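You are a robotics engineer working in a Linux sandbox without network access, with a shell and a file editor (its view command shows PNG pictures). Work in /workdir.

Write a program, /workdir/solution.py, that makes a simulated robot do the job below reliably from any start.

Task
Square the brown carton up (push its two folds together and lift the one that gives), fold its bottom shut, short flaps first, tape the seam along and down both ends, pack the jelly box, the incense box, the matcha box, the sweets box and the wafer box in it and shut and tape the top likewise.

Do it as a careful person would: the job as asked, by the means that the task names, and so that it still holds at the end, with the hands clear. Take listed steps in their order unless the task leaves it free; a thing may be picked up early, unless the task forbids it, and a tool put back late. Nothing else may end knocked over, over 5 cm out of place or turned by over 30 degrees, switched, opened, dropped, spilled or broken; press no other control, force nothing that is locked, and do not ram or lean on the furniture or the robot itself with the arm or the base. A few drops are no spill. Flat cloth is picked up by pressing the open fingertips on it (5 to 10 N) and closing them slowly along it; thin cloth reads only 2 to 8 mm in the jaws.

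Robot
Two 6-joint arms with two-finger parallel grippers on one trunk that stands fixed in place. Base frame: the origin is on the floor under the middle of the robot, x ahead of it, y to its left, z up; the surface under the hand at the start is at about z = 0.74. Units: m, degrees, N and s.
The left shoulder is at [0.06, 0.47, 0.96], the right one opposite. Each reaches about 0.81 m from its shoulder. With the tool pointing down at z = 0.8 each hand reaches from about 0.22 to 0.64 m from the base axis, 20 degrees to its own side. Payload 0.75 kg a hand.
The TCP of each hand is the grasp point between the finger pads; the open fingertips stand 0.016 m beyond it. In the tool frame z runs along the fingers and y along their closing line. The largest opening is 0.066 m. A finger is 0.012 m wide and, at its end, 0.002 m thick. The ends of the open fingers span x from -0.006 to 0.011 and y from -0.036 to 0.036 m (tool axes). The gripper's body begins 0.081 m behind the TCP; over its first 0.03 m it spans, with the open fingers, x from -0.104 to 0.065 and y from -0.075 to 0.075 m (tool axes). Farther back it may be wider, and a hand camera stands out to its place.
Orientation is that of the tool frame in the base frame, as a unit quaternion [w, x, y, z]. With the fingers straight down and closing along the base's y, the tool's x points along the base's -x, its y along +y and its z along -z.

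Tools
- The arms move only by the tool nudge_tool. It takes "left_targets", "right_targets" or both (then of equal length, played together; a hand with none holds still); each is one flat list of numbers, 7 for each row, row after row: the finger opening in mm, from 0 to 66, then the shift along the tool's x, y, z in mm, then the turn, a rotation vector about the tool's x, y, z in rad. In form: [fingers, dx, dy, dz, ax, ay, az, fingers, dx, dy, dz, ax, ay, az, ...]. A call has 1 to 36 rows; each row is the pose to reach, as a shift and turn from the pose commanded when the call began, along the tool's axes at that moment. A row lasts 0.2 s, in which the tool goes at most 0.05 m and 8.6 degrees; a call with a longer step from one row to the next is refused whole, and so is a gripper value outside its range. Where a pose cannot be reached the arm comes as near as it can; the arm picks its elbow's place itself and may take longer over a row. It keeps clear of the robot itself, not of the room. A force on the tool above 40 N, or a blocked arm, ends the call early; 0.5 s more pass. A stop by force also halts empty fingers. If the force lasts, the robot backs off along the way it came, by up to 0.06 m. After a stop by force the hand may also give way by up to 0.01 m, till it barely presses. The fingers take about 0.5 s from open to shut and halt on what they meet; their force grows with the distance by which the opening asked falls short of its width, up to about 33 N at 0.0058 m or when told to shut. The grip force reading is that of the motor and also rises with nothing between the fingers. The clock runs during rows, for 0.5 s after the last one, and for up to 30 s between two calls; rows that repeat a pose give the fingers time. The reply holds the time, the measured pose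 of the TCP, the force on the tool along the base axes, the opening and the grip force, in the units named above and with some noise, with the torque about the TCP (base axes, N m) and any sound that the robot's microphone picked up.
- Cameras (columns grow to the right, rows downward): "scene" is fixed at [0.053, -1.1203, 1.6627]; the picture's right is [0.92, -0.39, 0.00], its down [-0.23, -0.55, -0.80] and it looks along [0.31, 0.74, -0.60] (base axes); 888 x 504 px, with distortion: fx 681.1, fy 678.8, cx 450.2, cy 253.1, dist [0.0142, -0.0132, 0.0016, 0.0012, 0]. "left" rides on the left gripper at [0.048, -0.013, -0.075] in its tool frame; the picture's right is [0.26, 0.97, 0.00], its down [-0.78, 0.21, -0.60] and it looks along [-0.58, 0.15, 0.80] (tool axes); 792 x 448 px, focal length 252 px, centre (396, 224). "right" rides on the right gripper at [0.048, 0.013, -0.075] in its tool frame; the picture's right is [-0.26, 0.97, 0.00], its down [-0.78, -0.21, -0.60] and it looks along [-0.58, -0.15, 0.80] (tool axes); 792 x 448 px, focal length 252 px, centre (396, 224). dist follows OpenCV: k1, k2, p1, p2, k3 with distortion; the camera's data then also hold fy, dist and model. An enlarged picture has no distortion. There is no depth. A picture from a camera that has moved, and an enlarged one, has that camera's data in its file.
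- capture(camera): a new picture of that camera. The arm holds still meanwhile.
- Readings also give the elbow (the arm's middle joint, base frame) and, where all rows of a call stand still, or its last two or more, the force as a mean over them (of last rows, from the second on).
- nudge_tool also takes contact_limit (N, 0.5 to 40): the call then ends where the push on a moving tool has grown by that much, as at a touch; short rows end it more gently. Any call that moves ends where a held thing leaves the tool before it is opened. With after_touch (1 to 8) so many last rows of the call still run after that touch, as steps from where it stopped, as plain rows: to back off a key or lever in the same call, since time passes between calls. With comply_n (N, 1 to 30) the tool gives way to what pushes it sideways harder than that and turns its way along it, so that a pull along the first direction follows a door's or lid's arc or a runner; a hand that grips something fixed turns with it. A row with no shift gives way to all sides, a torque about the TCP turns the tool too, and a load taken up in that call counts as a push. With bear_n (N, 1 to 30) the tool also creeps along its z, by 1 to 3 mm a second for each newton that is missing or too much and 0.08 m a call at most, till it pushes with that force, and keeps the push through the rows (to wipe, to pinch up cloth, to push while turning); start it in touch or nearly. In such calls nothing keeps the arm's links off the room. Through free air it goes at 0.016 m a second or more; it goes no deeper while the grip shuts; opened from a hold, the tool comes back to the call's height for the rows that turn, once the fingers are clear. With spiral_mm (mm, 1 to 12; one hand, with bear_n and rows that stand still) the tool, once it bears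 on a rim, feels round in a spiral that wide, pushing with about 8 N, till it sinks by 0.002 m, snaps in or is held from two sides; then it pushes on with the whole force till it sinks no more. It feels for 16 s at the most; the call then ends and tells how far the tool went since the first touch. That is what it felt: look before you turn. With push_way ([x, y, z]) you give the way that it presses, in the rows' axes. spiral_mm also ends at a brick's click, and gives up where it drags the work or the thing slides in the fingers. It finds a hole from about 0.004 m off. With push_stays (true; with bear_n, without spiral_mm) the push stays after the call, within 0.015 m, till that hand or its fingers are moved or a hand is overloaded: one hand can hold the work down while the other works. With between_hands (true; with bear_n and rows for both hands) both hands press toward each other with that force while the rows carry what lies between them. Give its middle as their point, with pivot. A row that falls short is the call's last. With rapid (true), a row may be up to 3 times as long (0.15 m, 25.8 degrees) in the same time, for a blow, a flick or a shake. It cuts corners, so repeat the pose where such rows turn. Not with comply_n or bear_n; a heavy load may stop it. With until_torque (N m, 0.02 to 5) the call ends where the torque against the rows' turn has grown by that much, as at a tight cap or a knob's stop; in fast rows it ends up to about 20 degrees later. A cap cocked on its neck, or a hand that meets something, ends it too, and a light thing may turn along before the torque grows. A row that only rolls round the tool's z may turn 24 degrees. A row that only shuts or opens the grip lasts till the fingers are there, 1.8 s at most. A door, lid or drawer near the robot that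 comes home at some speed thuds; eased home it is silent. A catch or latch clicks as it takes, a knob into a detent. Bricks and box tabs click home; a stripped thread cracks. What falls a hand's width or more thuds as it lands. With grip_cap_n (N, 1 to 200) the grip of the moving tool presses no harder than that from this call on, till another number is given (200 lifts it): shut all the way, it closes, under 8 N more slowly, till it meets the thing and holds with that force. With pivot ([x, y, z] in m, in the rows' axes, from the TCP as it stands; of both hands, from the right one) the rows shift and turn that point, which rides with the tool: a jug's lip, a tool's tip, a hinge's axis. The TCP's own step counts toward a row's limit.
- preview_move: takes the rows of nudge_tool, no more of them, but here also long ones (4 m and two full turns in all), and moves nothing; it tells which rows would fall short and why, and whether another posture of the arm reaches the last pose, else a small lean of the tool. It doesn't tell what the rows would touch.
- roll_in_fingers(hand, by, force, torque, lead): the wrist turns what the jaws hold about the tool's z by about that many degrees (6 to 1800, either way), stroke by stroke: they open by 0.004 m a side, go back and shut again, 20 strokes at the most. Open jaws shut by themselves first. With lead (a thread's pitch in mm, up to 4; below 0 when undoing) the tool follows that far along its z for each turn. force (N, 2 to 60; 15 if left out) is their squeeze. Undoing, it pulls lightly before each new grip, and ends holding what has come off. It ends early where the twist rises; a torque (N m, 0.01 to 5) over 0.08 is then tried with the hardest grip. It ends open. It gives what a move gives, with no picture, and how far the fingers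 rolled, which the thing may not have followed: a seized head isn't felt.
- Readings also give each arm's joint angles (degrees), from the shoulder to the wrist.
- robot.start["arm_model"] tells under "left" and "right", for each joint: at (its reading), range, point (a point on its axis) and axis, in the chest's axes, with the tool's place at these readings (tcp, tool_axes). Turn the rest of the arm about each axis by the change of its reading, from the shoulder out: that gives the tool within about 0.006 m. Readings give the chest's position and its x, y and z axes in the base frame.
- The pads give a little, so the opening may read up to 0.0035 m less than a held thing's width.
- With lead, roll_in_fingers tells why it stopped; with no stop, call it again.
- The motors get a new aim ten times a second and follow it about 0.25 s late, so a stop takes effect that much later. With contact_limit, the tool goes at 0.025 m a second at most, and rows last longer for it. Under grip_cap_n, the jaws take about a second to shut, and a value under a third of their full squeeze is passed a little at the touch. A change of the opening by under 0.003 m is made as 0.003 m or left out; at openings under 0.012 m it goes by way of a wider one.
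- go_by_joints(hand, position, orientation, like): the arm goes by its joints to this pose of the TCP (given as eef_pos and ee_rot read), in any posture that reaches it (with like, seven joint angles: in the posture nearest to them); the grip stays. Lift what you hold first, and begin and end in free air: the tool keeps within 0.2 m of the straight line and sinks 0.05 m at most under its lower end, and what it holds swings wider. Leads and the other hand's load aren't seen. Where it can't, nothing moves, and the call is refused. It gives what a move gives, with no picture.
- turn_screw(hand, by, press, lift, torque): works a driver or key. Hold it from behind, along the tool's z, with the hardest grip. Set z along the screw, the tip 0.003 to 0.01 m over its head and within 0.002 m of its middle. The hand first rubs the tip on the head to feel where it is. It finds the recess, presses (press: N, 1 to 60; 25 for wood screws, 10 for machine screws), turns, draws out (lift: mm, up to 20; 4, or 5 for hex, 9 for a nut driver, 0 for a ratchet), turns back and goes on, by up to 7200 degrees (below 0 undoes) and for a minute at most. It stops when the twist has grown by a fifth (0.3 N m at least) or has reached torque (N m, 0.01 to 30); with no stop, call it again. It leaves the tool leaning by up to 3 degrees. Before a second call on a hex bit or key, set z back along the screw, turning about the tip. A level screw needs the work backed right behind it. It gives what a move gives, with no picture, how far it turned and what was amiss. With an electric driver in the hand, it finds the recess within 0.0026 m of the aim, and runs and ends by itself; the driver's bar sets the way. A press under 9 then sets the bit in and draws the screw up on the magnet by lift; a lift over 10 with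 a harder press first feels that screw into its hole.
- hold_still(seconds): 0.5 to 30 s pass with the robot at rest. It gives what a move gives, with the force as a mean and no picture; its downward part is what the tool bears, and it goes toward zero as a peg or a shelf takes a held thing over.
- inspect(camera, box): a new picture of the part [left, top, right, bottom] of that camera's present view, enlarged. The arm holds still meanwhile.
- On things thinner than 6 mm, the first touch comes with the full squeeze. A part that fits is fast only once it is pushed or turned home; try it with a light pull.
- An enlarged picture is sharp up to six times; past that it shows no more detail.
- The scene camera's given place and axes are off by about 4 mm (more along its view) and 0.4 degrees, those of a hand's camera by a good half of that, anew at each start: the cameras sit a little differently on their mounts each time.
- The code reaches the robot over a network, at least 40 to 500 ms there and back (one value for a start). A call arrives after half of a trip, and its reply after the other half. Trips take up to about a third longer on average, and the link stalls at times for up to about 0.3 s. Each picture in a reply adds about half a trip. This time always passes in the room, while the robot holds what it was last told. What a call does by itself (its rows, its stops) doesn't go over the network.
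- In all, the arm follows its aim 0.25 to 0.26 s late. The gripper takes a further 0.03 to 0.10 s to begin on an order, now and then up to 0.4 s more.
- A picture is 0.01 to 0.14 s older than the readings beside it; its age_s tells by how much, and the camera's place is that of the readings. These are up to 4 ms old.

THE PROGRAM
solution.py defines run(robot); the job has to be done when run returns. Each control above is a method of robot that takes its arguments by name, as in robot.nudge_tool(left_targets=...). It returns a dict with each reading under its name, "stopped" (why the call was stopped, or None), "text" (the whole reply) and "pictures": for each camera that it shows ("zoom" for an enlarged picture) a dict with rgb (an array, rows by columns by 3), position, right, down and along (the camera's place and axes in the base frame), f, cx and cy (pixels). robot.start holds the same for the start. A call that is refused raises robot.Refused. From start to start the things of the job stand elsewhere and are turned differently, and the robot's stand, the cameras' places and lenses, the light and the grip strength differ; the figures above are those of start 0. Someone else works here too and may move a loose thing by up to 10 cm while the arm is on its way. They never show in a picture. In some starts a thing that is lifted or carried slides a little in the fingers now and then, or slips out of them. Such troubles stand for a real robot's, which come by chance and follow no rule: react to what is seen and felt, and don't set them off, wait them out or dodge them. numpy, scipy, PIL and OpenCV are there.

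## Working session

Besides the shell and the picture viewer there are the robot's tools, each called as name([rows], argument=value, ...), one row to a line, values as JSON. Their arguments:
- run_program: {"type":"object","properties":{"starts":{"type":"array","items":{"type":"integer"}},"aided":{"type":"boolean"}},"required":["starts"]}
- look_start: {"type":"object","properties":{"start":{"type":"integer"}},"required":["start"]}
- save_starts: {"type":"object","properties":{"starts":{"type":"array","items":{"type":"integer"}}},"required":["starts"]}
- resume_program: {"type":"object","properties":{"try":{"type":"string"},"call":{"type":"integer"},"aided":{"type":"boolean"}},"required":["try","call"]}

Start 0 reads:
clock: 0.0
left_eef_pos: [0.288, 0.0376, 1.0481]
left_ee_rot: [-0.003, 0.001, 1.0, 0.006]
left_ft_force: [0.0, -1.5, 0.2]
left_moment: [0.01, 0.0, -0.02]
left_opening: 0.066
left_grip_force: 0.0
left_joint angles: [62.2, 28.7, 0.0, 51.1, 0.0, 101.0, 62.1]
left_elbow: [0.1522, 0.2961, 1.1951]
right_eef_pos: [0.3856, -0.3727, 0.9825]
right_ee_rot: [-0.004, 0.0, 1.0, -0.002]
right_ft_force: [-0.4, 0.6, -0.3]
right_moment: [-0.01, 0.02, -0.01]
right_opening: 0.066
right_grip_force: 0.0
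right_joint angles: [16.7, -1.4, 0.0, 106.6, 0.0, 75.3, 16.6]
right_elbow: [0.1101, -0.4548, 1.261]
chest position: [-0.0001, -0.0001, 0.96]
chest axes: [[1.0, -0.0002, 0.0], [0.0002, 1.0, 0.0], [0.0, 0.0, 1.0]]
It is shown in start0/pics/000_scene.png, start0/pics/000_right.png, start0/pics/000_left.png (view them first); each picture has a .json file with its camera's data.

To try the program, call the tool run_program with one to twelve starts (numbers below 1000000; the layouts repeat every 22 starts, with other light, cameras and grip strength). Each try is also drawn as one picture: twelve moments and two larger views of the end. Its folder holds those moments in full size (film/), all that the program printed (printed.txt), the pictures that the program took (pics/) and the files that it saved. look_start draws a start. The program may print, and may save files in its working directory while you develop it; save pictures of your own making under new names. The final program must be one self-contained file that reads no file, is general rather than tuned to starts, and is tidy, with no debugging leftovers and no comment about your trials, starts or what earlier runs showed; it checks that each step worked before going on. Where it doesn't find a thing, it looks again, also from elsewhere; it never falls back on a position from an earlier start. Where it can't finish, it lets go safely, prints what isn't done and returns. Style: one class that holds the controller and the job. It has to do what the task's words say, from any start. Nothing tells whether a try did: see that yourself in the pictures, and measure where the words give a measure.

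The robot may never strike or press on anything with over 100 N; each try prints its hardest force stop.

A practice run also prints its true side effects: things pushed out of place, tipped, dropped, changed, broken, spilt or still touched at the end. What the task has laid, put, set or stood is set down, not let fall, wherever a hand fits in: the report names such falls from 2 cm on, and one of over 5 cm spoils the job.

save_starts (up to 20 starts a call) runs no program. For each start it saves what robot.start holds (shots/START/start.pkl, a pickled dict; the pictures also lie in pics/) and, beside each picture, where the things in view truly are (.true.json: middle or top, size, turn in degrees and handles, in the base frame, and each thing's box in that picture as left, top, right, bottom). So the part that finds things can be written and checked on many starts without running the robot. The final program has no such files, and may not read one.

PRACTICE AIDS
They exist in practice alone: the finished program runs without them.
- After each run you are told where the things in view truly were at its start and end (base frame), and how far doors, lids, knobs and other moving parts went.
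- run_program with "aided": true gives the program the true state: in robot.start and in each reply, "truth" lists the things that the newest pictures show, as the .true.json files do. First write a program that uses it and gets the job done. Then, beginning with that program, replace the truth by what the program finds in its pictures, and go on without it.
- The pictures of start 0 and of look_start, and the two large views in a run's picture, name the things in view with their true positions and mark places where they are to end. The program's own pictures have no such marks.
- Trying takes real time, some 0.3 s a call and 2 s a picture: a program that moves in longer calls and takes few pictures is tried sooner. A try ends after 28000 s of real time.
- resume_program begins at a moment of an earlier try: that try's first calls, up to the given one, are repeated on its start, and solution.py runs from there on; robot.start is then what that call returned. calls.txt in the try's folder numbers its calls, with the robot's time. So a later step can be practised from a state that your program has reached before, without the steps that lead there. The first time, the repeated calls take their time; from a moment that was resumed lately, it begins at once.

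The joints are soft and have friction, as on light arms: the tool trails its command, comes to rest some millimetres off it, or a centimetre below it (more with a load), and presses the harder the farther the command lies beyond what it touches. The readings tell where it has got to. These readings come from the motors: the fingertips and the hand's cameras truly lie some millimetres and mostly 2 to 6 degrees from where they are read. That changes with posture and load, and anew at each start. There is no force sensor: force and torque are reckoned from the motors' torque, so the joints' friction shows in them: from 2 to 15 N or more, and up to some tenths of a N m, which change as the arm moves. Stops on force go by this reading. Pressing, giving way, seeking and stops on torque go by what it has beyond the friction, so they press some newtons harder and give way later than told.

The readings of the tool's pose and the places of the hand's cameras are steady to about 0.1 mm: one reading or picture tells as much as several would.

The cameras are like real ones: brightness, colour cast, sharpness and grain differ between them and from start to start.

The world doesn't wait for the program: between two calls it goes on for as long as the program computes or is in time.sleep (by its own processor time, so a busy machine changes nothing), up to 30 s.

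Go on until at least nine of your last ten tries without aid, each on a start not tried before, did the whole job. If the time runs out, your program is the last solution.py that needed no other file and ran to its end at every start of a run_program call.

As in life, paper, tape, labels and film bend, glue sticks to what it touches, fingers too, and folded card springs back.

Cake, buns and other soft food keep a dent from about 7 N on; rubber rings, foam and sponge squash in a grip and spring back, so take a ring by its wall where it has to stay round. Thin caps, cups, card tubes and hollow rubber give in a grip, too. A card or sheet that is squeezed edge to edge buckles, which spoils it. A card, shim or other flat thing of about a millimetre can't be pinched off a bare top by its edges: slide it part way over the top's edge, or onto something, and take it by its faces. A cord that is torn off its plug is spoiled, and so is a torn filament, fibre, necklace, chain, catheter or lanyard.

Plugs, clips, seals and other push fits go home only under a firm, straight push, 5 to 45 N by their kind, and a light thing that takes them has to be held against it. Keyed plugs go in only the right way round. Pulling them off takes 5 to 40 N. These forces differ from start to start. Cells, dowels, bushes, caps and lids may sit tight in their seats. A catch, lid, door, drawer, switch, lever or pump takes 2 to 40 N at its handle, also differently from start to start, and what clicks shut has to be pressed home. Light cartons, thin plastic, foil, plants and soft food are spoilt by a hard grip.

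```bash
cd /workdir; ls -laR . | head -50; cat start0/pics/*.json; nproc; free -g; python3 -V
```

```text
.:
total 16
drwxr-xr-x  4 agent agent 4096 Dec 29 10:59 .
drwxr-xr-x 22 root  root  4096 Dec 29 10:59 ..
drwxr-xr-x  2 agent agent 4096 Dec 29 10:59 pics
drwxr-xr-x  3 agent agent 4096 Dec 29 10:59 start0

./pics:
total 8
drwxr-xr-x 2 agent agent 4096 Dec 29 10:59 .
drwxr-xr-x 4 agent agent 4096 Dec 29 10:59 ..

./start0:
total 12
drwxr-xr-x 3 agent agent 4096 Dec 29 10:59 .
drwxr-xr-x 4 agent agent 4096 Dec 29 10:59 ..
drwxr-xr-x 2 agent agent 4096 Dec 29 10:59 pics

./start0/pics:
total 1588
drwxr-xr-x 2 agent agent   4096 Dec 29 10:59 .
drwxr-xr-x 3 agent agent   4096 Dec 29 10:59 ..
-rw-r--r-- 1 agent agent    196 Jan  1  1970 000_left.json
-rw-r--r-- 1 agent agent 409694 Jan  1  1970 000_left.png
-rw-r--r-- 1 agent agent    201 Jan  1  1970 000_right.json
-rw-r--r-- 1 agent agent 514655 Jan  1  1970 000_right.png
-rw-r--r-- 1 agent agent    276 Jan  1  1970 000_scene.json
-rw-r--r-- 1 agent agent 674407 Jan  1  1970 000_scene.png
{"position": [0.2413, 0.0239, 1.1239], "right": [-0.2544, 0.967, 0.0137], "down": [0.7798, 0.1967, 0.5943], "along": [0.5719, 0.162, -0.8042], "f": 252.2, "cx": 396.0, "cy": 224.0, "age_s": 0.043}{"position": [0.3381, -0.3595, 1.0582], "right": [0.2554, 0.9668, -0.0044], "down": [0.7808, -0.2036, 0.5907], "along": [0.5702, -0.1542, -0.8069], "f": 252.2, "cx": 396.0, "cy": 224.0, "age_s": 0.028}{"position": [0.053, -1.1203, 1.6627], "right": [0.9201, -0.3918, 0.0], "down": [-0.2349, -0.5516, -0.8003], "along": [0.3135, 0.7364, -0.5996], "f": 681.1, "cx": 450.2, "cy": 253.1, "fy": 678.8, "dist": [0.0142, -0.0132, 0.0016, 0.0012, 0], "model": "radial", "age_s": 0.065}2
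               total        used        free      shared  buff/cache   available
Mem:               3           0           3           0           0           3
Swap:              0           0           0
Python 3.13.15
```

View /workdir/start0/pics/000_scene.png

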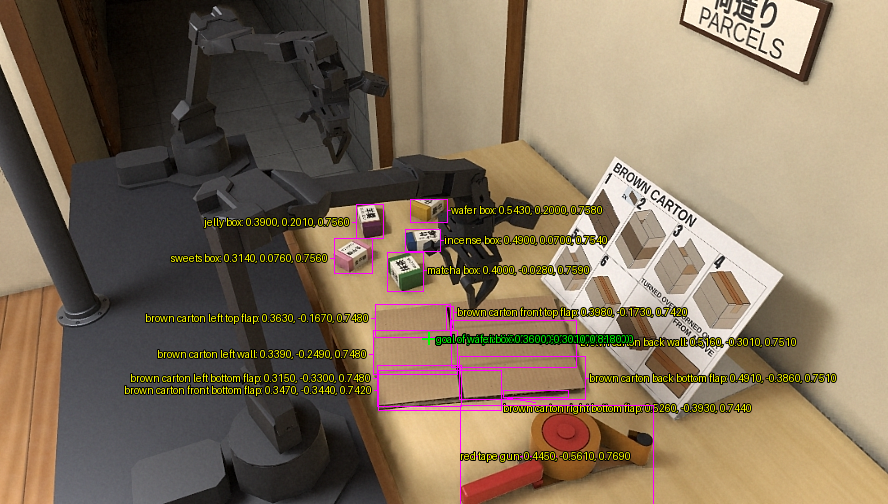

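View /workdir/start0/pics/000_right.png

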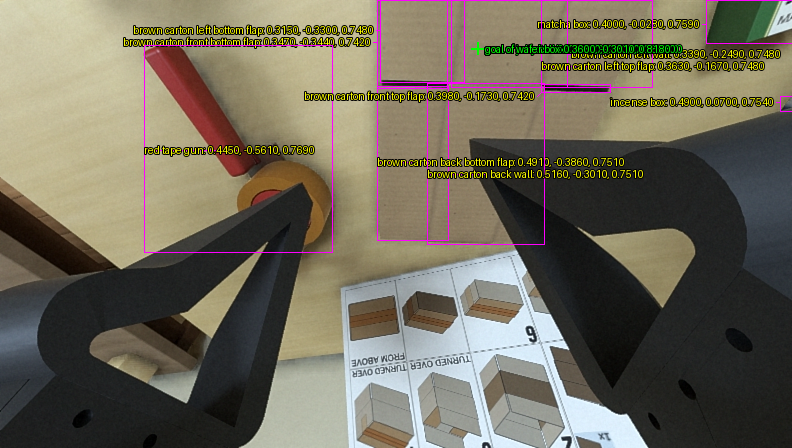

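View /workdir/start0/pics/000_left.png

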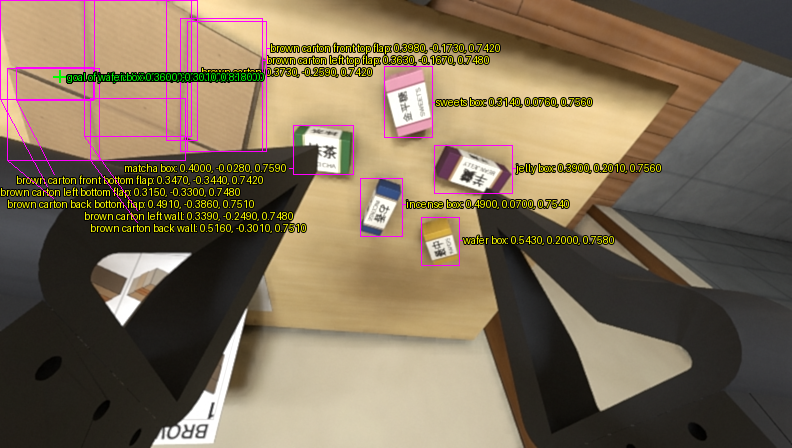

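save_starts(starts=[0,1,2,3,4,5,6,7,8,9,10,11,12,13,14,15,16,17,18,19])

```text
shots/0: start.pkl, pics/000_scene.true.json, pics/000_right.true.json, pics/000_left.true.json
shots/1: start.pkl, pics/000_scene.true.json, pics/000_right.true.json, pics/000_left.true.json
shots/2: start.pkl, pics/000_scene.true.json, pics/000_right.true.json, pics/000_left.true.json
shots/3: start.pkl, pics/000_scene.true.json, pics/000_right.true.json, pics/000_left.true.json
shots/4: start.pkl, pics/000_scene.true.json, pics/000_right.true.json, pics/000_left.true.json
shots/5: start.pkl, pics/000_scene.true.json, pics/000_right.true.json, pics/000_left.true.json
shots/6: start.pkl, pics/000_scene.true.json, pics/000_right.true.json, pics/000_left.true.json
shots/7: start.pkl, pics/000_scene.true.json, pics/000_right.true.json, pics/000_left.true.json
shots/8: start.pkl, pics/000_scene.true.json, pics/000_right.true.json, pics/000_left.true.json
shots/9: start.pkl, pics/000_scene.true.json, pics/000_right.true.json, pics/000_left.true.json
shots/10: start.pkl, pics/000_scene.true.json, pics/000_right.true.json, pics/000_left.true.json
shots/11: start.pkl, pics/000_scene.true.json, pics/000_right.true.json, pics/000_left.true.json
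shots/12: start.pkl, pics/000_scene.true.json, pics/000_right.true.json, pics/000_left.true.json
shots/13: start.pkl, pics/000_scene.true.json, pics/000_right.true.json, pics/000_left.true.json
shots/14: start.pkl, pics/000_scene.true.json, pics/000_right.true.json, pics/000_left.true.json
shots/15: start.pkl, pics/000_scene.true.json, pics/000_right.true.json, pics/000_left.true.json
shots/16: start.pkl, pics/000_scene.true.json, pics/000_right.true.json, pics/000_left.true.json
shots/17: start.pkl, pics/000_scene.true.json, pics/000_right.true.json, pics/000_left.true.json
shots/18: start.pkl, pics/000_scene.true.json, pics/000_right.true.json, pics/000_left.true.json
shots/19: start.pkl, pics/000_scene.true.json, pics/000_right.true.json, pics/000_left.true.json
```

```bash
cd /workdir; ls -R shots | head -30; pip list 2>/dev/null
```

```text
shots:
0
1
10
11
12
13
14
15
16
17
18
19
2
3
4
5
6
7
8
9

shots/0:
pics
start.pkl

shots/0/pics:
000_left.json
000_left.png
000_left.true.json
```

```bash
cd /workdir; cat shots/0/pics/000_scene.true.json; echo; python3 -c "
import pickle
s=pickle.load(open('shots/0/start.pkl','rb'))
for k,v in s.items():
    if k=='pictures':
        for c,p in v.items(): print(c,{a:(b if a!='rgb' else b.shape) for a,b in p.items()})
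    else: print(k,v)
"; python3 -c "
import numpy,scipy,cv2,PIL;print(numpy.__version__,scipy.__version__,cv2.__version__,PIL.__version__)
import pkgutil;print([m.name for m in pkgutil.iter_modules() if 'site' in str(m.module_finder)])"
```

```text
{"time_s": 0.0, "things": [{"name": "brown carton", "centre": [0.373, -0.259, 0.742], "size": [0.22, 0.101, 0.004], "yaw": -17.0, "tilt": 0, "foot_top_z": [0.74, 0.743]}, {"name": "jelly box", "centre": [0.39, 0.201, 0.756], "size": [0.11, 0.042, 0.032], "yaw": -97.0, "tilt": 0, "foot_top_z": [0.74, 0.772], "box": [356, 204, 383, 238]}, {"name": "brown carton inside", "top": [0.36, -0.301, 0.818], "size": [0.208, 0.138], "yaw": -17.0}, {"name": "incense box", "centre": [0.49, 0.07, 0.754], "size": [0.1, 0.038, 0.028], "yaw": -10.0, "tilt": 0, "foot_top_z": [0.74, 0.768], "box": [405, 229, 440, 251]}, {"name": "matcha box", "centre": [0.4, -0.028, 0.759], "size": [0.075, 0.05, 0.038], "yaw": 94.0, "tilt": 0, "foot_top_z": [0.74, 0.778], "box": [387, 252, 423, 291]}, {"name": "sweets box", "centre": [0.314, 0.076, 0.756], "size": [0.07, 0.048, 0.032], "yaw": -152.0, "tilt": 0, "foot_top_z": [0.74, 0.772], "box": [334, 238, 372, 273]}, {"name": "wafer box", "centre": [0.543, 0.2, 0.758], "size": [0.085, 0.05, 0.036], "yaw": -148.0, "tilt": 0, "foot_top_z": [0.74, 0.776], "box": [410, 199, 447, 222]}, {"name": "brown carton front bottom flap", "centre": [0.347, -0.344, 0.742], "handles": [[0.305, -0.362, 0.742]], "moves": "turns", "axis": [-0.96, 0.28, 0.0], "pivot": [0.358, -0.307, 0.742], "now": 0.0, "shut_open": [90.0, 0.0], "box": [378, 370, 501, 410]}, {"name": "brown carton left bottom flap", "centre": [0.315, -0.33, 0.748], "handles": [[0.329, -0.365, 0.749]], "moves": "turns", "axis": [0.96, -0.28, 0.03], "pivot": [0.326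, -0.293, 0.748], "now": 0.0, "shut_open": [90.0, 0.0], "box": [377, 365, 461, 406]}, {"name": "brown carton back bottom flap", "centre": [0.491, -0.386, 0.751], "handles": [[0.517, -0.425, 0.751]], "moves": "turns", "axis": [0.96, -0.28, 0.0], "pivot": [0.502, -0.35, 0.751], "now": 0.0, "shut_open": [90.0, 0.0], "box": [459, 356, 585, 399]}, {"name": "brown carton left wall", "centre": [0.339, -0.249, 0.748], "moves": "turns", "axis": [-0.28, -0.96, 0.0], "pivot": [0.411, -0.27, 0.749], "now": 2.0, "shut_open": [90.0, 0.0], "box": [373, 330, 457, 374]}, {"name": "brown carton back wall", "centre": [0.516, -0.301, 0.751], "moves": "turns", "axis": [-0.28, -0.96, 0.0], "pivot": [0.622, -0.333, 0.749], "now": 178.0, "shut_open": [90.0, 0.0], "box": [451, 320, 576, 367]}, {"name": "brown carton right bottom flap", "centre": [0.526, -0.393, 0.744], "handles": [[0.494, -0.414, 0.744]], "moves": "turns", "axis": [-0.96, 0.28, -0.03], "pivot": [0.537, -0.356, 0.744], "now": -0.0, "shut_open": [90.0, 0.0], "box": [503, 390, 568, 397]}, {"name": "red tape gun", "centre": [0.445, -0.561, 0.769], "size": [0.307, 0.125, 0.058], "yaw": 0.0, "tilt": 0, "foot_top_z": [0.74, 0.798], "handles": [[0.351, -0.579, 0.769]], "box": [460, 405, 653, 508]}, {"name": "brown carton left top flap", "centre": [0.363, -0.167, 0.748], "handles": [[0.372, -0.139, 0.748]], "moves": "turns", "axis": [-0.96, 0.28, -0.03], "pivot": [0.352, -0.204, 0.748], "now": 0.0, "shut_open": [90.0, 0.0], "box": [375, 304, 450, 337]}, {"name": "brown carton front top flap", "centre": [0.398, -0.173, 0.742], "handles": [[0.406, -0.145, 0.742]], "moves": "turns", "axis": [0.96, -0.28, 0.0], "pivot": [0.387, -0.21, 0.742], "now": 0.0, "shut_open": [90.0, 0.0], "box": [446, 306, 453, 330]}]}
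stopped None
text clock: 0.0
left_eef_pos: [0.288, 0.0376, 1.0481]
left_ee_rot: [-0.003, 0.001, 1.0, 0.006]
left_ft_force: [0.0, -1.5, 0.2]
left_moment: [0.01, 0.0, -0.02]
left_opening: 0.066
left_grip_force: 0.0
left_joint angles: [62.2, 28.7, 0.0, 51.1, 0.0, 101.0, 62.1]
left_elbow: [0.1522, 0.2961, 1.1951]
right_eef_pos: [0.3856, -0.3727, 0.9825]
right_ee_rot: [-0.004, 0.0, 1.0, -0.002]
right_ft_force: [-0.4, 0.6, -0.3]
right_moment: [-0.01, 0.02, -0.01]
right_opening: 0.066
right_grip_force: 0.0
right_joint angles: [16.7, -1.4, 0.0, 106.6, 0.0, 75.3, 16.6]
right_elbow: [0.1101, -0.4548, 1.261]
chest position: [-0.0001, -0.0001, 0.96]
chest axes: [[1.0, -0.0002, 0.0], [0.0002, 1.0, 0.0], [0.0, 0.0, 1.0]]
clock 0.0
left_eef_pos [0.288, 0.0376, 1.0481]
left_ee_rot [-0.003, 0.001, 1.0, 0.006]
left_ft_force [0.0, -1.5, 0.2]
left_moment [0.01, 0.0, -0.02]
left_opening 0.066
left_grip_force 0.0
left_joint angles [62.2, 28.7, 0.0, 51.1, 0.0, 101.0, 62.1]
left_elbow [0.1522, 0.2961, 1.1951]
right_eef_pos [0.3856, -0.3727, 0.9825]
right_ee_rot [-0.004, 0.0, 1.0, -0.002]
right_ft_force [-0.4, 0.6, -0.3]
right_moment [-0.01, 0.02, -0.01]
right_opening 0.066
right_grip_force 0.0
right_joint angles [16.7, -1.4, 0.0, 106.6, 0.0, 75.3, 16.6]
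right_elbow [0.1101, -0.4548, 1.261]
chest position [-0.0001, -0.0001, 0.96]
chest axes [[1.0, -0.0002, 0.0], [0.0002, 1.0, 0.0], [0.0, 0.0, 1.0]]
scene {'position': array([ 0.053 , -1.1203,  1.6627]), 'right': array([ 0.9201, -0.3918,  0.    ]), 'down': array([-0.2349, -0.5516, -0.8003]), 'along': array([ 0.3135,  0.7364, -0.5996]), 'f': 681.1, 'cx': 450.2, 'cy': 253.1, 'fy': 678.8, 'dist': array([ 0.0142, -0.0132,  0.0016,  0.0012,  0.    ]), 'model': 'radial', 'age_s': 0.065, 'rgb': (504, 888, 3)}
right {'position': array([ 0.3381, -0.3595,  1.0582]), 'right': array([ 0.2554,  0.9668, -0.0044]), 'down': array([ 0.7808, -0.2036,  0.5907]), 'along': array([ 0.5702, -0.1542, -0.8069]), 'f': 252.2, 'cx': 396.0, 'cy': 224.0, 'age_s': 0.028, 'rgb': (448, 792, 3)}
left {'position': array([0.2413, 0.0239, 1.1239]), 'right': array([-0.2544,  0.967 ,  0.0137]), 'down': array([0.7798, 0.1967, 0.5943]), 'along': array([ 0.5719,  0.162 , -0.8042]), 'f': 252.2, 'cx': 396.0, 'cy': 224.0, 'age_s': 0.043, 'rgb': (448, 792, 3)}
arm_model {'left': {'at': [62.19, 28.68, 0.0, 51.08, 0.02, 101.02, 62.09], 'range': [[-175.0, 175.0], [-104.0, 70.0], [0.0, 0.0], [2.0, 178.0], [-175.0, 175.0], [-105.0, 126.0], [-175.0, 175.0]], 'point': [[0.06, 0.47, -0.048], [0.06, 0.47, 0.0], [0.06, 0.47, 0.0], [0.1515, 0.2964, 0.2346], [0.2434, 0.1224, 0.2702], [0.2893, 0.0353, 0.2879], [0.2886, 0.0366, 0.1832]], 'axis': [[0.0, 0.0, -1.0], [0.8845, 0.4666, 0.0], [0.0, 0.0, 0.0], [0.8845, 0.4666, 0.0], [-0.4591, 0.8704, -0.1777], [0.8845, 0.4665, -0.0004], [0.0067, -0.0119, 0.9999]], 'slides': [False, False, False, False, False, False, False], 'tcp': [0.288, 0.0377, 0.0882], 'tool_axes': [[-1.0, 0.001, 0.006], [0.0011, 0.9999, 0.0119], [-0.0059, 0.0119, -0.9999]]}, 'right': {'at': [16.65, -1.37, 0.0, 106.61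, -0.02, 75.27, 16.55], 'range': [[-175.0, 175.0], [-104.0, 70.0], [0.0, 0.0], [2.0, 178.0], [-175.0, 175.0], [-105.0, 126.0], [-175.0, 175.0]], 'point': [[0.06, -0.47, -0.0481], [0.06, -0.47, 0.0], [0.06, -0.47, 0.0], [0.1102, -0.455, 0.3013], [0.295, -0.3997, 0.2488], [0.3875, -0.372, 0.2225], [0.3866, -0.3723, 0.1177]], 'axis': [[0.0, 0.0, 1.0], [-0.2866, 0.9581, 0.0], [0.0, 0.0, 0.0], [-0.2866, 0.9581, 0.0], [0.9244, 0.2765, -0.2629], [-0.2867, 0.958, -0.0003], [-0.0085, -0.0029, -1.0]], 'slides': [False, False, False, False, False, False, False], 'tcp': [0.3858, -0.3726, 0.0227], 'tool_axes': [[-1.0, -0.001, 0.0077], [-0.0011, 1.0, -0.0029], [-0.0077, -0.0029, -1.0]]}}
2.3.5 1.16.1 4.12.0 12.3.0
['OpenGL', 'PIL', 'absl', 'etils', 'fsspec', 'glfw', 'importlib_resources', 'mujoco', 'numpy', 'scipy', 'typing_extensions', 'zipp']
```

View /workdir/shots/0/pics/000_scene.png

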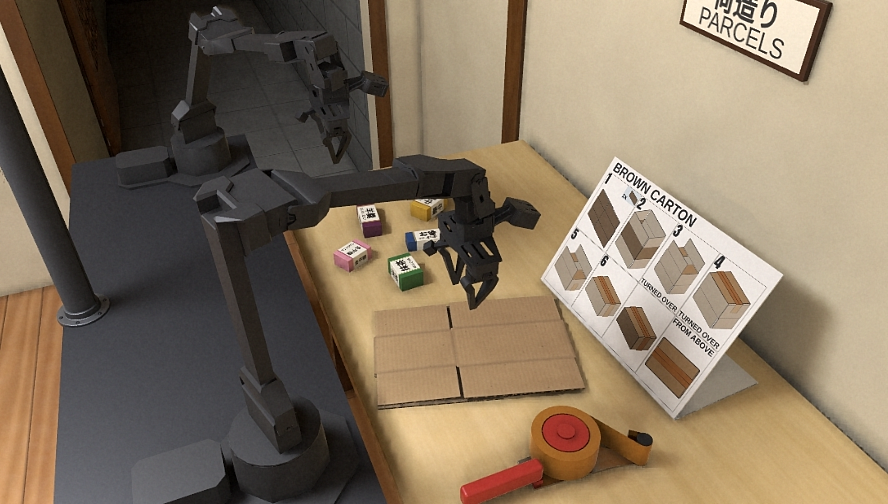

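save_starts(starts=[20,21,22,23,24,25,26,27,28,29,30,31,32,33,34,35,36,37,38,39])

```text
shots/20: start.pkl, pics/000_scene.true.json, pics/000_right.true.json, pics/000_left.true.json
shots/21: start.pkl, pics/000_scene.true.json, pics/000_right.true.json, pics/000_left.true.json
shots/22: start.pkl, pics/000_scene.true.json, pics/000_right.true.json, pics/000_left.true.json
shots/23: start.pkl, pics/000_scene.true.json, pics/000_right.true.json, pics/000_left.true.json
shots/24: start.pkl, pics/000_scene.true.json, pics/000_right.true.json, pics/000_left.true.json
shots/25: start.pkl, pics/000_scene.true.json, pics/000_right.true.json, pics/000_left.true.json
shots/26: start.pkl, pics/000_scene.true.json, pics/000_right.true.json, pics/000_left.true.json
shots/27: start.pkl, pics/000_scene.true.json, pics/000_right.true.json, pics/000_left.true.json
shots/28: start.pkl, pics/000_scene.true.json, pics/000_right.true.json, pics/000_left.true.json
shots/29: start.pkl, pics/000_scene.true.json, pics/000_right.true.json, pics/000_left.true.json
shots/30: start.pkl, pics/000_scene.true.json, pics/000_right.true.json, pics/000_left.true.json
shots/31: start.pkl, pics/000_scene.true.json, pics/000_right.true.json, pics/000_left.true.json
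shots/32: start.pkl, pics/000_scene.true.json, pics/000_right.true.json, pics/000_left.true.json
shots/33: start.pkl, pics/000_scene.true.json, pics/000_right.true.json, pics/000_left.true.json
shots/34: start.pkl, pics/000_scene.true.json, pics/000_right.true.json, pics/000_left.true.json
shots/35: start.pkl, pics/000_scene.true.json, pics/000_right.true.json, pics/000_left.true.json
shots/36: start.pkl, pics/000_scene.true.json, pics/000_right.true.json, pics/000_left.true.json
shots/37: start.pkl, pics/000_scene.true.json, pics/000_right.true.json, pics/000_left.true.json
shots/38: start.pkl, pics/000_scene.true.json, pics/000_right.true.json, pics/000_left.true.json
shots/39: start.pkl, pics/000_scene.true.json, pics/000_right.true.json, pics/000_left.true.json
```

```bash
cd /workdir; mkdir -p v; cat > mont.py <<'E'
import sys
from PIL import Image, ImageDraw
def mont(files,out,cols=3,w=640,crop=None,labels=None):
    ims=[Image.open(f).convert('RGB') for f in files]
    if crop: ims=[i.crop(crop) for i in ims]
    h=int(w*ims[0].height/ims[0].width)
    rows=(len(ims)+cols-1)//cols
    M=Image.new('RGB',(cols*w,rows*h))
    for k,i in enumerate(ims):
        i=i.resize((w,h),Image.LANCZOS)
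        ImageDraw.Draw(i).text((4,4),labels[k] if labels else files[k][-28:],fill=(0,255,0))
        M.paste(i,((k%cols)*w,(k//cols)*h))
    M.save(out)
if __name__=='__main__':
    mont(sys.argv[4:],sys.argv[1],int(sys.argv[2]),int(sys.argv[3]))
E
python3 -c "
from mont import mont
mont([f'shots/{i}/pics/000_scene.png' for i in range(12)],'v/a.png',3,640)
mont([f'shots/{i}/pics/000_scene.png' for i in range(12,24)],'v/b.png',3,640)
"
python3 - <<'E'
import json,glob
for i in range(26):
    T={}
    for c in ['scene','left','right']:
        for t in json.load(open(f'/workdir/shots/{i}/pics/000_{c}.true.json'))['things']: T[t['name']]=t
    s=f'{i}: '
    for n in ['brown carton','brown carton inside','red tape gun']:
        t=T.get(n)
        if t: s+=f"{t.get('centre',t.get('top'))} {t['size']} {t['yaw']} | "
    print(s, [n for n in T if 'carton' not in n and 'box' not in n])
    print('     ',' '.join(f"{n[:3]} {t['centre'][:2]} {t['yaw']:.0f} {t['size']}" for n,t in T.items() if n.endswith('box')))
E
```

```text
0: [0.373, -0.259, 0.742] [0.22, 0.101, 0.004] -17.0 | [0.36, -0.301, 0.818] [0.208, 0.138] -17.0 | [0.445, -0.561, 0.769] [0.307, 0.125, 0.058] 0.0 |  ['red tape gun']
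      jel [0.39, 0.201] -97 [0.11, 0.042, 0.032] inc [0.49, 0.07] -10 [0.1, 0.038, 0.028] mat [0.4, -0.028] 94 [0.075, 0.05, 0.038] swe [0.314, 0.076] -152 [0.07, 0.048, 0.032] waf [0.543, 0.2] -148 [0.085, 0.05, 0.036]
1: [0.488, -0.286, 0.818] [0.208, 0.138] -90.0 |  []
      jel [0.301, 0.047] -133 [0.11, 0.042, 0.032] inc [0.416, -0.061] -78 [0.1, 0.038, 0.028] mat [0.611, -0.101] 85 [0.075, 0.05, 0.038] swe [0.289, -0.074] -9 [0.07, 0.048, 0.032] waf [0.509, 0.037] 106 [0.085, 0.05, 0.036]
2: [0.406, -0.371, 0.742] [0.22, 0.101, 0.004] -95.0 | [0.361, -0.367, 0.818] [0.208, 0.138] -95.0 |  []
      jel [0.28, -0.028] -134 [0.11, 0.042, 0.032] inc [0.587, -0.158] -89 [0.1, 0.038, 0.028] mat [0.398, -0.061] 103 [0.075, 0.05, 0.038] swe [0.378, 0.094] 37 [0.07, 0.048, 0.032] waf [0.319, -0.172] -79 [0.085, 0.05, 0.036]
3: [0.408, -0.318, 0.742] [0.22, 0.101, 0.004] -57.0 | [0.37, -0.342, 0.818] [0.208, 0.138] -57.0 | [0.418, -0.714, 0.769] [0.307, 0.125, 0.058] 6.0 |  ['red tape gun']
      jel [0.265, -0.049] 106 [0.11, 0.042, 0.032] inc [0.406, -0.107] 37 [0.1, 0.038, 0.028] mat [0.377, 0.001] -155 [0.075, 0.05, 0.038] swe [0.626, -0.255] 159 [0.07, 0.048, 0.032] waf [0.543, -0.026] -55 [0.085, 0.05, 0.036]
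4: [0.395, -0.304, 0.742] [0.22, 0.101, 0.004] -76.0 | [0.352, -0.315, 0.818] [0.208, 0.138] -76.0 |  []
      jel [0.384, -0.029] -133 [0.11, 0.042, 0.032] inc [0.355, 0.124] 8 [0.1, 0.038, 0.028] mat [0.636, -0.069] -66 [0.075, 0.05, 0.038] swe [0.496, -0.035] -56 [0.07, 0.048, 0.032] waf [0.605, 0.129] 1 [0.085, 0.05, 0.036]
5: [0.5, -0.148, 0.742] [0.22, 0.101, 0.004] -90.0 | [0.455, -0.148, 0.818] [0.208, 0.138] -90.0 |  []
      jel [0.42, 0.223] -93 [0.11, 0.042, 0.032] inc [0.666, 0.163] -92 [0.1, 0.038, 0.028] mat [0.336, 0.085] 6 [0.075, 0.05, 0.038] swe [0.551, 0.238] -140 [0.07, 0.048, 0.032] waf [0.525, 0.044] -94 [0.085, 0.05, 0.036]
6: [0.434, -0.156, 0.818] [0.208, 0.138] -92.0 |  []
      jel [0.335, 0.074] -107 [0.11, 0.042, 0.032] inc [0.573, 0.136] -24 [0.1, 0.038, 0.028] mat [0.514, 0.03] -97 [0.075, 0.05, 0.038] swe [0.461, 0.161] 145 [0.07, 0.048, 0.032] waf [0.622, 0.252] -85 [0.085, 0.05, 0.036]
7: [0.448, -0.273, 0.742] [0.22, 0.101, 0.004] -87.0 | [0.404, -0.275, 0.818] [0.208, 0.138] -87.0 |  []
      jel [0.257, -0.044] -90 [0.11, 0.042, 0.032] inc [0.347, -0.028] -35 [0.1, 0.038, 0.028] mat [0.596, -0.064] -1 [0.075, 0.05, 0.038] swe [0.427, 0.126] 114 [0.07, 0.048, 0.032] waf [0.563, 0.106] 0 [0.085, 0.05, 0.036]
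8: [0.426, -0.128, 0.742] [0.22, 0.101, 0.004] -98.0 | [0.382, -0.122, 0.818] [0.208, 0.138] -98.0 |  []
      jel [0.347, 0.07] -83 [0.11, 0.042, 0.032] inc [0.429, 0.1] -92 [0.1, 0.038, 0.028] mat [0.618, 0.038] 87 [0.075, 0.05, 0.038] swe [0.495, 0.241] -131 [0.07, 0.048, 0.032] waf [0.618, 0.15] 24 [0.085, 0.05, 0.036]
9: [0.46, -0.246, 0.742] [0.22, 0.101, 0.004] -61.0 | [0.421, -0.268, 0.818] [0.208, 0.138] -61.0 |  []
      jel [0.475, 0.129] -37 [0.11, 0.042, 0.032] inc [0.437, -0.024] 25 [0.1, 0.038, 0.028] mat [0.622, -0.152] 122 [0.075, 0.05, 0.038] swe [0.339, 0.096] 9 [0.07, 0.048, 0.032] waf [0.628, 0.107] -67 [0.085, 0.05, 0.036]
10: [0.498, -0.151, 0.742] [0.22, 0.101, 0.004] -97.0 | [0.454, -0.146, 0.818] [0.208, 0.138] -97.0 |  []
      jel [0.378, 0.129] 178 [0.11, 0.042, 0.032] inc [0.54, 0.037] -116 [0.1, 0.038, 0.028] mat [0.683, 0.134] -73 [0.075, 0.05, 0.038] swe [0.648, 0.246] 43 [0.07, 0.048, 0.032] waf [0.554, 0.133] 178 [0.085, 0.05, 0.036]
11: [0.427, -0.265, 0.742] [0.22, 0.101, 0.004] -119.0 | [0.388, -0.244, 0.818] [0.208, 0.138] -119.0 |  []
      jel [0.452, 0.065] -69 [0.11, 0.042, 0.032] inc [0.584, -0.092] 100 [0.1, 0.038, 0.028] mat [0.448, -0.056] 149 [0.075, 0.05, 0.038] swe [0.304, 0.088] -114 [0.07, 0.048, 0.032] waf [0.284, -0.019] 15 [0.085, 0.05, 0.036]
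12: [0.458, -0.192, 0.742] [0.22, 0.101, 0.004] -92.0 | [0.413, -0.191, 0.818] [0.208, 0.138] -92.0 |  []
      jel [0.417, 0.186] -50 [0.11, 0.042, 0.032] inc [0.368, 0.019] -76 [0.1, 0.038, 0.028] mat [0.46, 0.045] -43 [0.075, 0.05, 0.038] swe [0.553, -0.03] -88 [0.07, 0.048, 0.032] waf [0.563, 0.191] 15 [0.085, 0.05, 0.036]
13: [0.449, -0.159, 0.742] [0.22, 0.101, 0.004] -80.0 | [0.405, -0.167, 0.818] [0.208, 0.138] -80.0 |  []
      jel [0.337, 0.113] 77 [0.11, 0.042, 0.032] inc [0.508, 0.117] 34 [0.1, 0.038, 0.028] mat [0.62, -0.046] -27 [0.075, 0.05, 0.038] swe [0.473, 0.242] 141 [0.07, 0.048, 0.032] waf [0.676, 0.133] -119 [0.085, 0.05, 0.036]
14: [0.42, -0.18, 0.742] [0.22, 0.101, 0.004] -26.0 | [0.4, -0.22, 0.818] [0.208, 0.138] -26.0 |  []
      jel [0.441, 0.271] 109 [0.11, 0.042, 0.032] inc [0.447, 0.106] 65 [0.1, 0.038, 0.028] mat [0.539, 0.003] 89 [0.075, 0.05, 0.038] swe [0.338, 0.059] 96 [0.07, 0.048, 0.032] waf [0.629, 0.096] -97 [0.085, 0.05, 0.036]
15: [0.5, -0.251, 0.742] [0.22, 0.101, 0.004] -110.0 | [0.458, -0.235, 0.818] [0.208, 0.138] -110.0 | [0.618, -0.567, 0.769] [0.307, 0.125, 0.058] -7.0 |  ['red tape gun']
      jel [0.365, 0.073] 101 [0.11, 0.042, 0.032] inc [0.451, 0.033] 68 [0.1, 0.038, 0.028] mat [0.56, 0.214] 2 [0.075, 0.05, 0.038] swe [0.532, 0.071] -98 [0.07, 0.048, 0.032] waf [0.572, -0.06] 12 [0.085, 0.05, 0.036]
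16: [0.514, -0.244, 0.818] [0.208, 0.138] -124.0 |  []
      jel [0.346, 0.121] 69 [0.11, 0.042, 0.032] inc [0.316, -0.09] 41 [0.1, 0.038, 0.028] mat [0.631, 0.083] 175 [0.075, 0.05, 0.038] swe [0.406, -0.034] 86 [0.07, 0.048, 0.032] waf [0.497, 0.187] 53 [0.085, 0.05, 0.036]
17: [0.413, -0.273, 0.818] [0.208, 0.138] -83.0 |  []
      jel [0.366, 0.119] -16 [0.11, 0.042, 0.032] inc [0.347, -0.042] -117 [0.1, 0.038, 0.028] mat [0.563, -0.019] 17 [0.075, 0.05, 0.038] swe [0.595, 0.109] -162 [0.07, 0.048, 0.032] waf [0.455, -0.047] -106 [0.085, 0.05, 0.036]
18: [0.39, -0.235, 0.742] [0.22, 0.101, 0.004] -85.0 | [0.345, -0.239, 0.818] [0.208, 0.138] -85.0 |  []
      jel [0.334, 0.025] 118 [0.11, 0.042, 0.032] inc [0.428, 0.042] 82 [0.1, 0.038, 0.028] mat [0.529, -0.043] 0 [0.075, 0.05, 0.038] swe [0.491, 0.171] -58 [0.07, 0.048, 0.032] waf [0.613, -0.172] -11 [0.085, 0.05, 0.036]
19: [0.503, -0.173, 0.818] [0.208, 0.138] -87.0 | [0.506, -0.5, 0.769] [0.307, 0.125, 0.058] 5.0 |  ['red tape gun']
      jel [0.307, 0.017] -176 [0.11, 0.042, 0.032] inc [0.449, 0.241] -75 [0.1, 0.038, 0.028] mat [0.369, 0.098] -84 [0.075, 0.05, 0.038] swe [0.471, 0.059] -29 [0.07, 0.048, 0.032] waf [0.609, 0.055] 171 [0.085, 0.05, 0.036]
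20: [0.456, -0.223, 0.742] [0.22, 0.101, 0.004] -79.0 | [0.412, -0.231, 0.818] [0.208, 0.138] -79.0 |  []
      jel [0.516, 0.104] -107 [0.11, 0.042, 0.032] inc [0.291, -0.075] -147 [0.1, 0.038, 0.028] mat [0.566, 0.245] -94 [0.075, 0.05, 0.038] swe [0.428, 0.02] 81 [0.07, 0.048, 0.032] waf [0.366, 0.119] 175 [0.085, 0.05, 0.036]
21: [0.441, -0.224, 0.742] [0.22, 0.101, 0.004] -60.0 | [0.402, -0.247, 0.818] [0.208, 0.138] -60.0 |  ['leaflet']
      jel [0.389, 0.048] 77 [0.11, 0.042, 0.032] inc [0.494, 0.033] -37 [0.1, 0.038, 0.028] mat [0.399, 0.214] 65 [0.075, 0.05, 0.038] swe [0.599, 0.142] -47 [0.07, 0.048, 0.032] waf [0.591, -0.085] 105 [0.085, 0.05, 0.036]
22: [0.373, -0.259, 0.742] [0.22, 0.101, 0.004] -17.0 | [0.36, -0.301, 0.818] [0.208, 0.138] -17.0 | [0.445, -0.561, 0.769] [0.307, 0.125, 0.058] 0.0 |  ['red tape gun']
      jel [0.39, 0.201] -97 [0.11, 0.042, 0.032] inc [0.49, 0.07] -10 [0.1, 0.038, 0.028] mat [0.4, -0.028] 94 [0.075, 0.05, 0.038] swe [0.314, 0.076] -152 [0.07, 0.048, 0.032] waf [0.543, 0.2] -148 [0.085, 0.05, 0.036]
23: [0.533, -0.286, 0.742] [0.22, 0.101, 0.004] -90.0 | [0.488, -0.286, 0.818] [0.208, 0.138] -90.0 |  []
      jel [0.301, 0.047] -133 [0.11, 0.042, 0.032] inc [0.416, -0.061] -78 [0.1, 0.038, 0.028] mat [0.611, -0.101] 85 [0.075, 0.05, 0.038] swe [0.289, -0.074] -9 [0.07, 0.048, 0.032] waf [0.509, 0.037] 106 [0.085, 0.05, 0.036]
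24: [0.406, -0.371, 0.742] [0.22, 0.101, 0.004] -95.0 | [0.361, -0.367, 0.818] [0.208, 0.138] -95.0 |  []
      jel [0.28, -0.028] -134 [0.11, 0.042, 0.032] inc [0.587, -0.158] -89 [0.1, 0.038, 0.028] mat [0.398, -0.061] 103 [0.075, 0.05, 0.038] swe [0.378, 0.094] 37 [0.07, 0.048, 0.032] waf [0.319, -0.172] -79 [0.085, 0.05, 0.036]
25: [0.408, -0.318, 0.742] [0.22, 0.101, 0.004] -57.0 | [0.37, -0.342, 0.818] [0.208, 0.138] -57.0 | [0.419, -0.713, 0.769] [0.307, 0.125, 0.058] 6.0 |  ['red tape gun']
      jel [0.265, -0.049] 106 [0.11, 0.042, 0.032] inc [0.406, -0.107] 37 [0.1, 0.038, 0.028] mat [0.377, 0.001] -155 [0.075, 0.05, 0.038] swe [0.626, -0.254] 159 [0.07, 0.048, 0.032] waf [0.543, -0.026] -55 [0.085, 0.05, 0.036]
```

View /workdir/v/a.png

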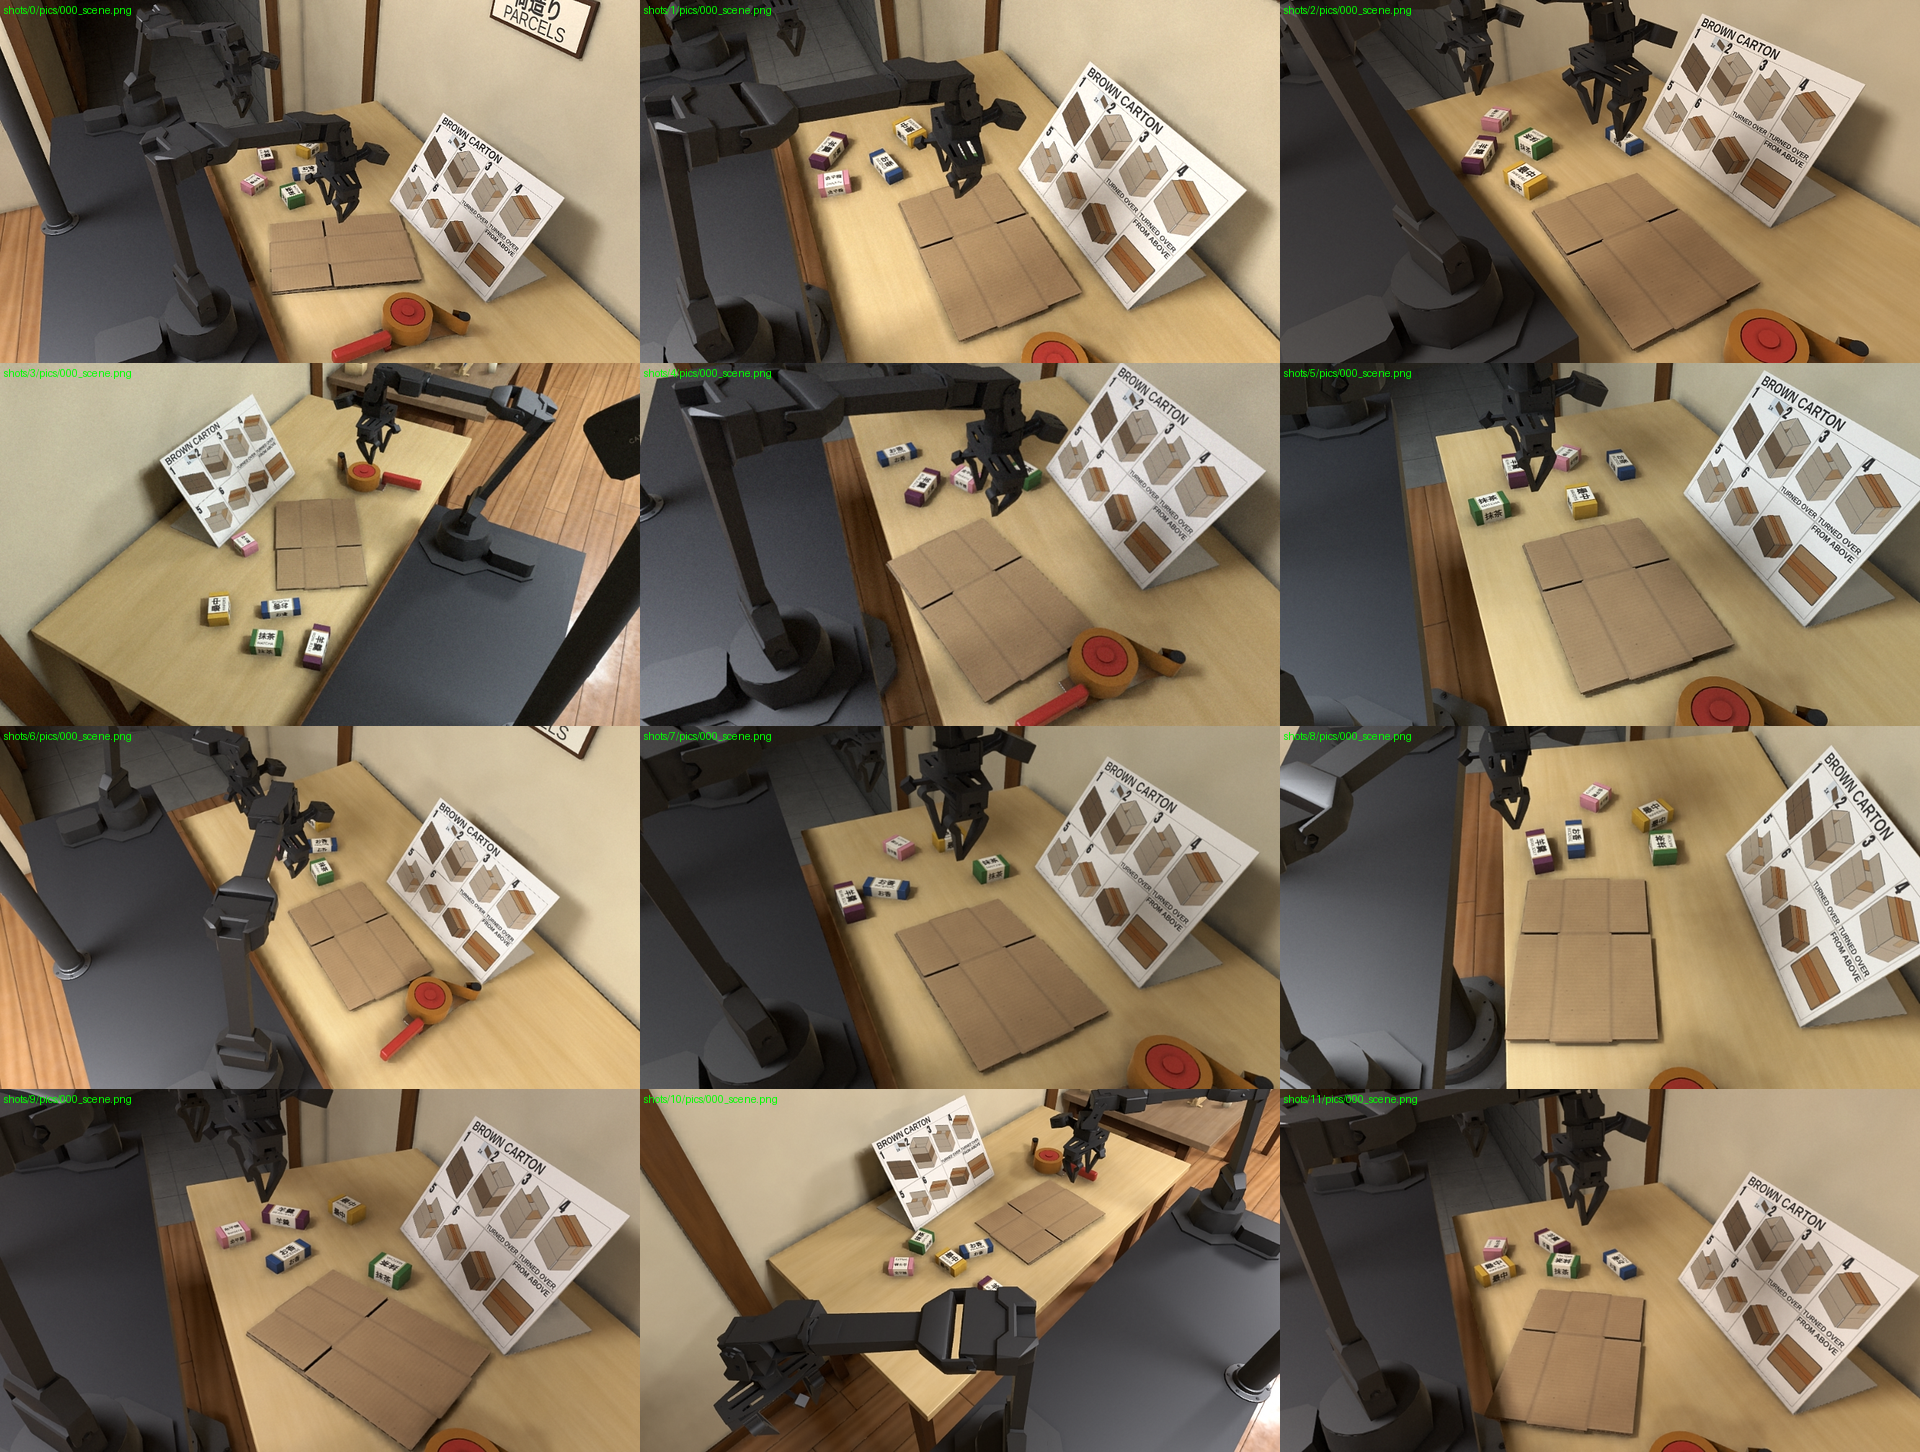

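```bash
cd /workdir; cat > solution.py <<'E'
from PIL import Image
def run(robot):
    print([a for a in dir(robot) if not a.startswith('_')])
    for t in robot.start['truth']: print(t)
    for n,b in dict(card=[560,0,888,330],card1=[600,0,800,200],card2=[680,60,888,330],carton=[340,220,700,504]).items():
        r=robot.inspect(camera='scene',box=b)
        print(r['text'])
        p=r['pictures']['zoom']
        print({k:v for k,v in p.items() if k!='rgb'},p['rgb'].shape)
        Image.fromarray(p['rgb']).save(n+'.png')
    r=robot.capture(camera='right')
    print(r.keys())
    r=robot.nudge_tool(right_targets=[66,0,-40,0,0,0,0, 66,0,-80,0,0,0,0, 66,0,-120,0,0,0,0])
    print(r.keys(), r['text'], r['pictures'].keys())
    r=robot.preview_move(right_targets=[66,0,-40,0,0,0,0, 66,-500,-80,0,0,0,0, 66,0,-120,0,0,0,0])
    print(r)
E
```

```text
(no output)
```

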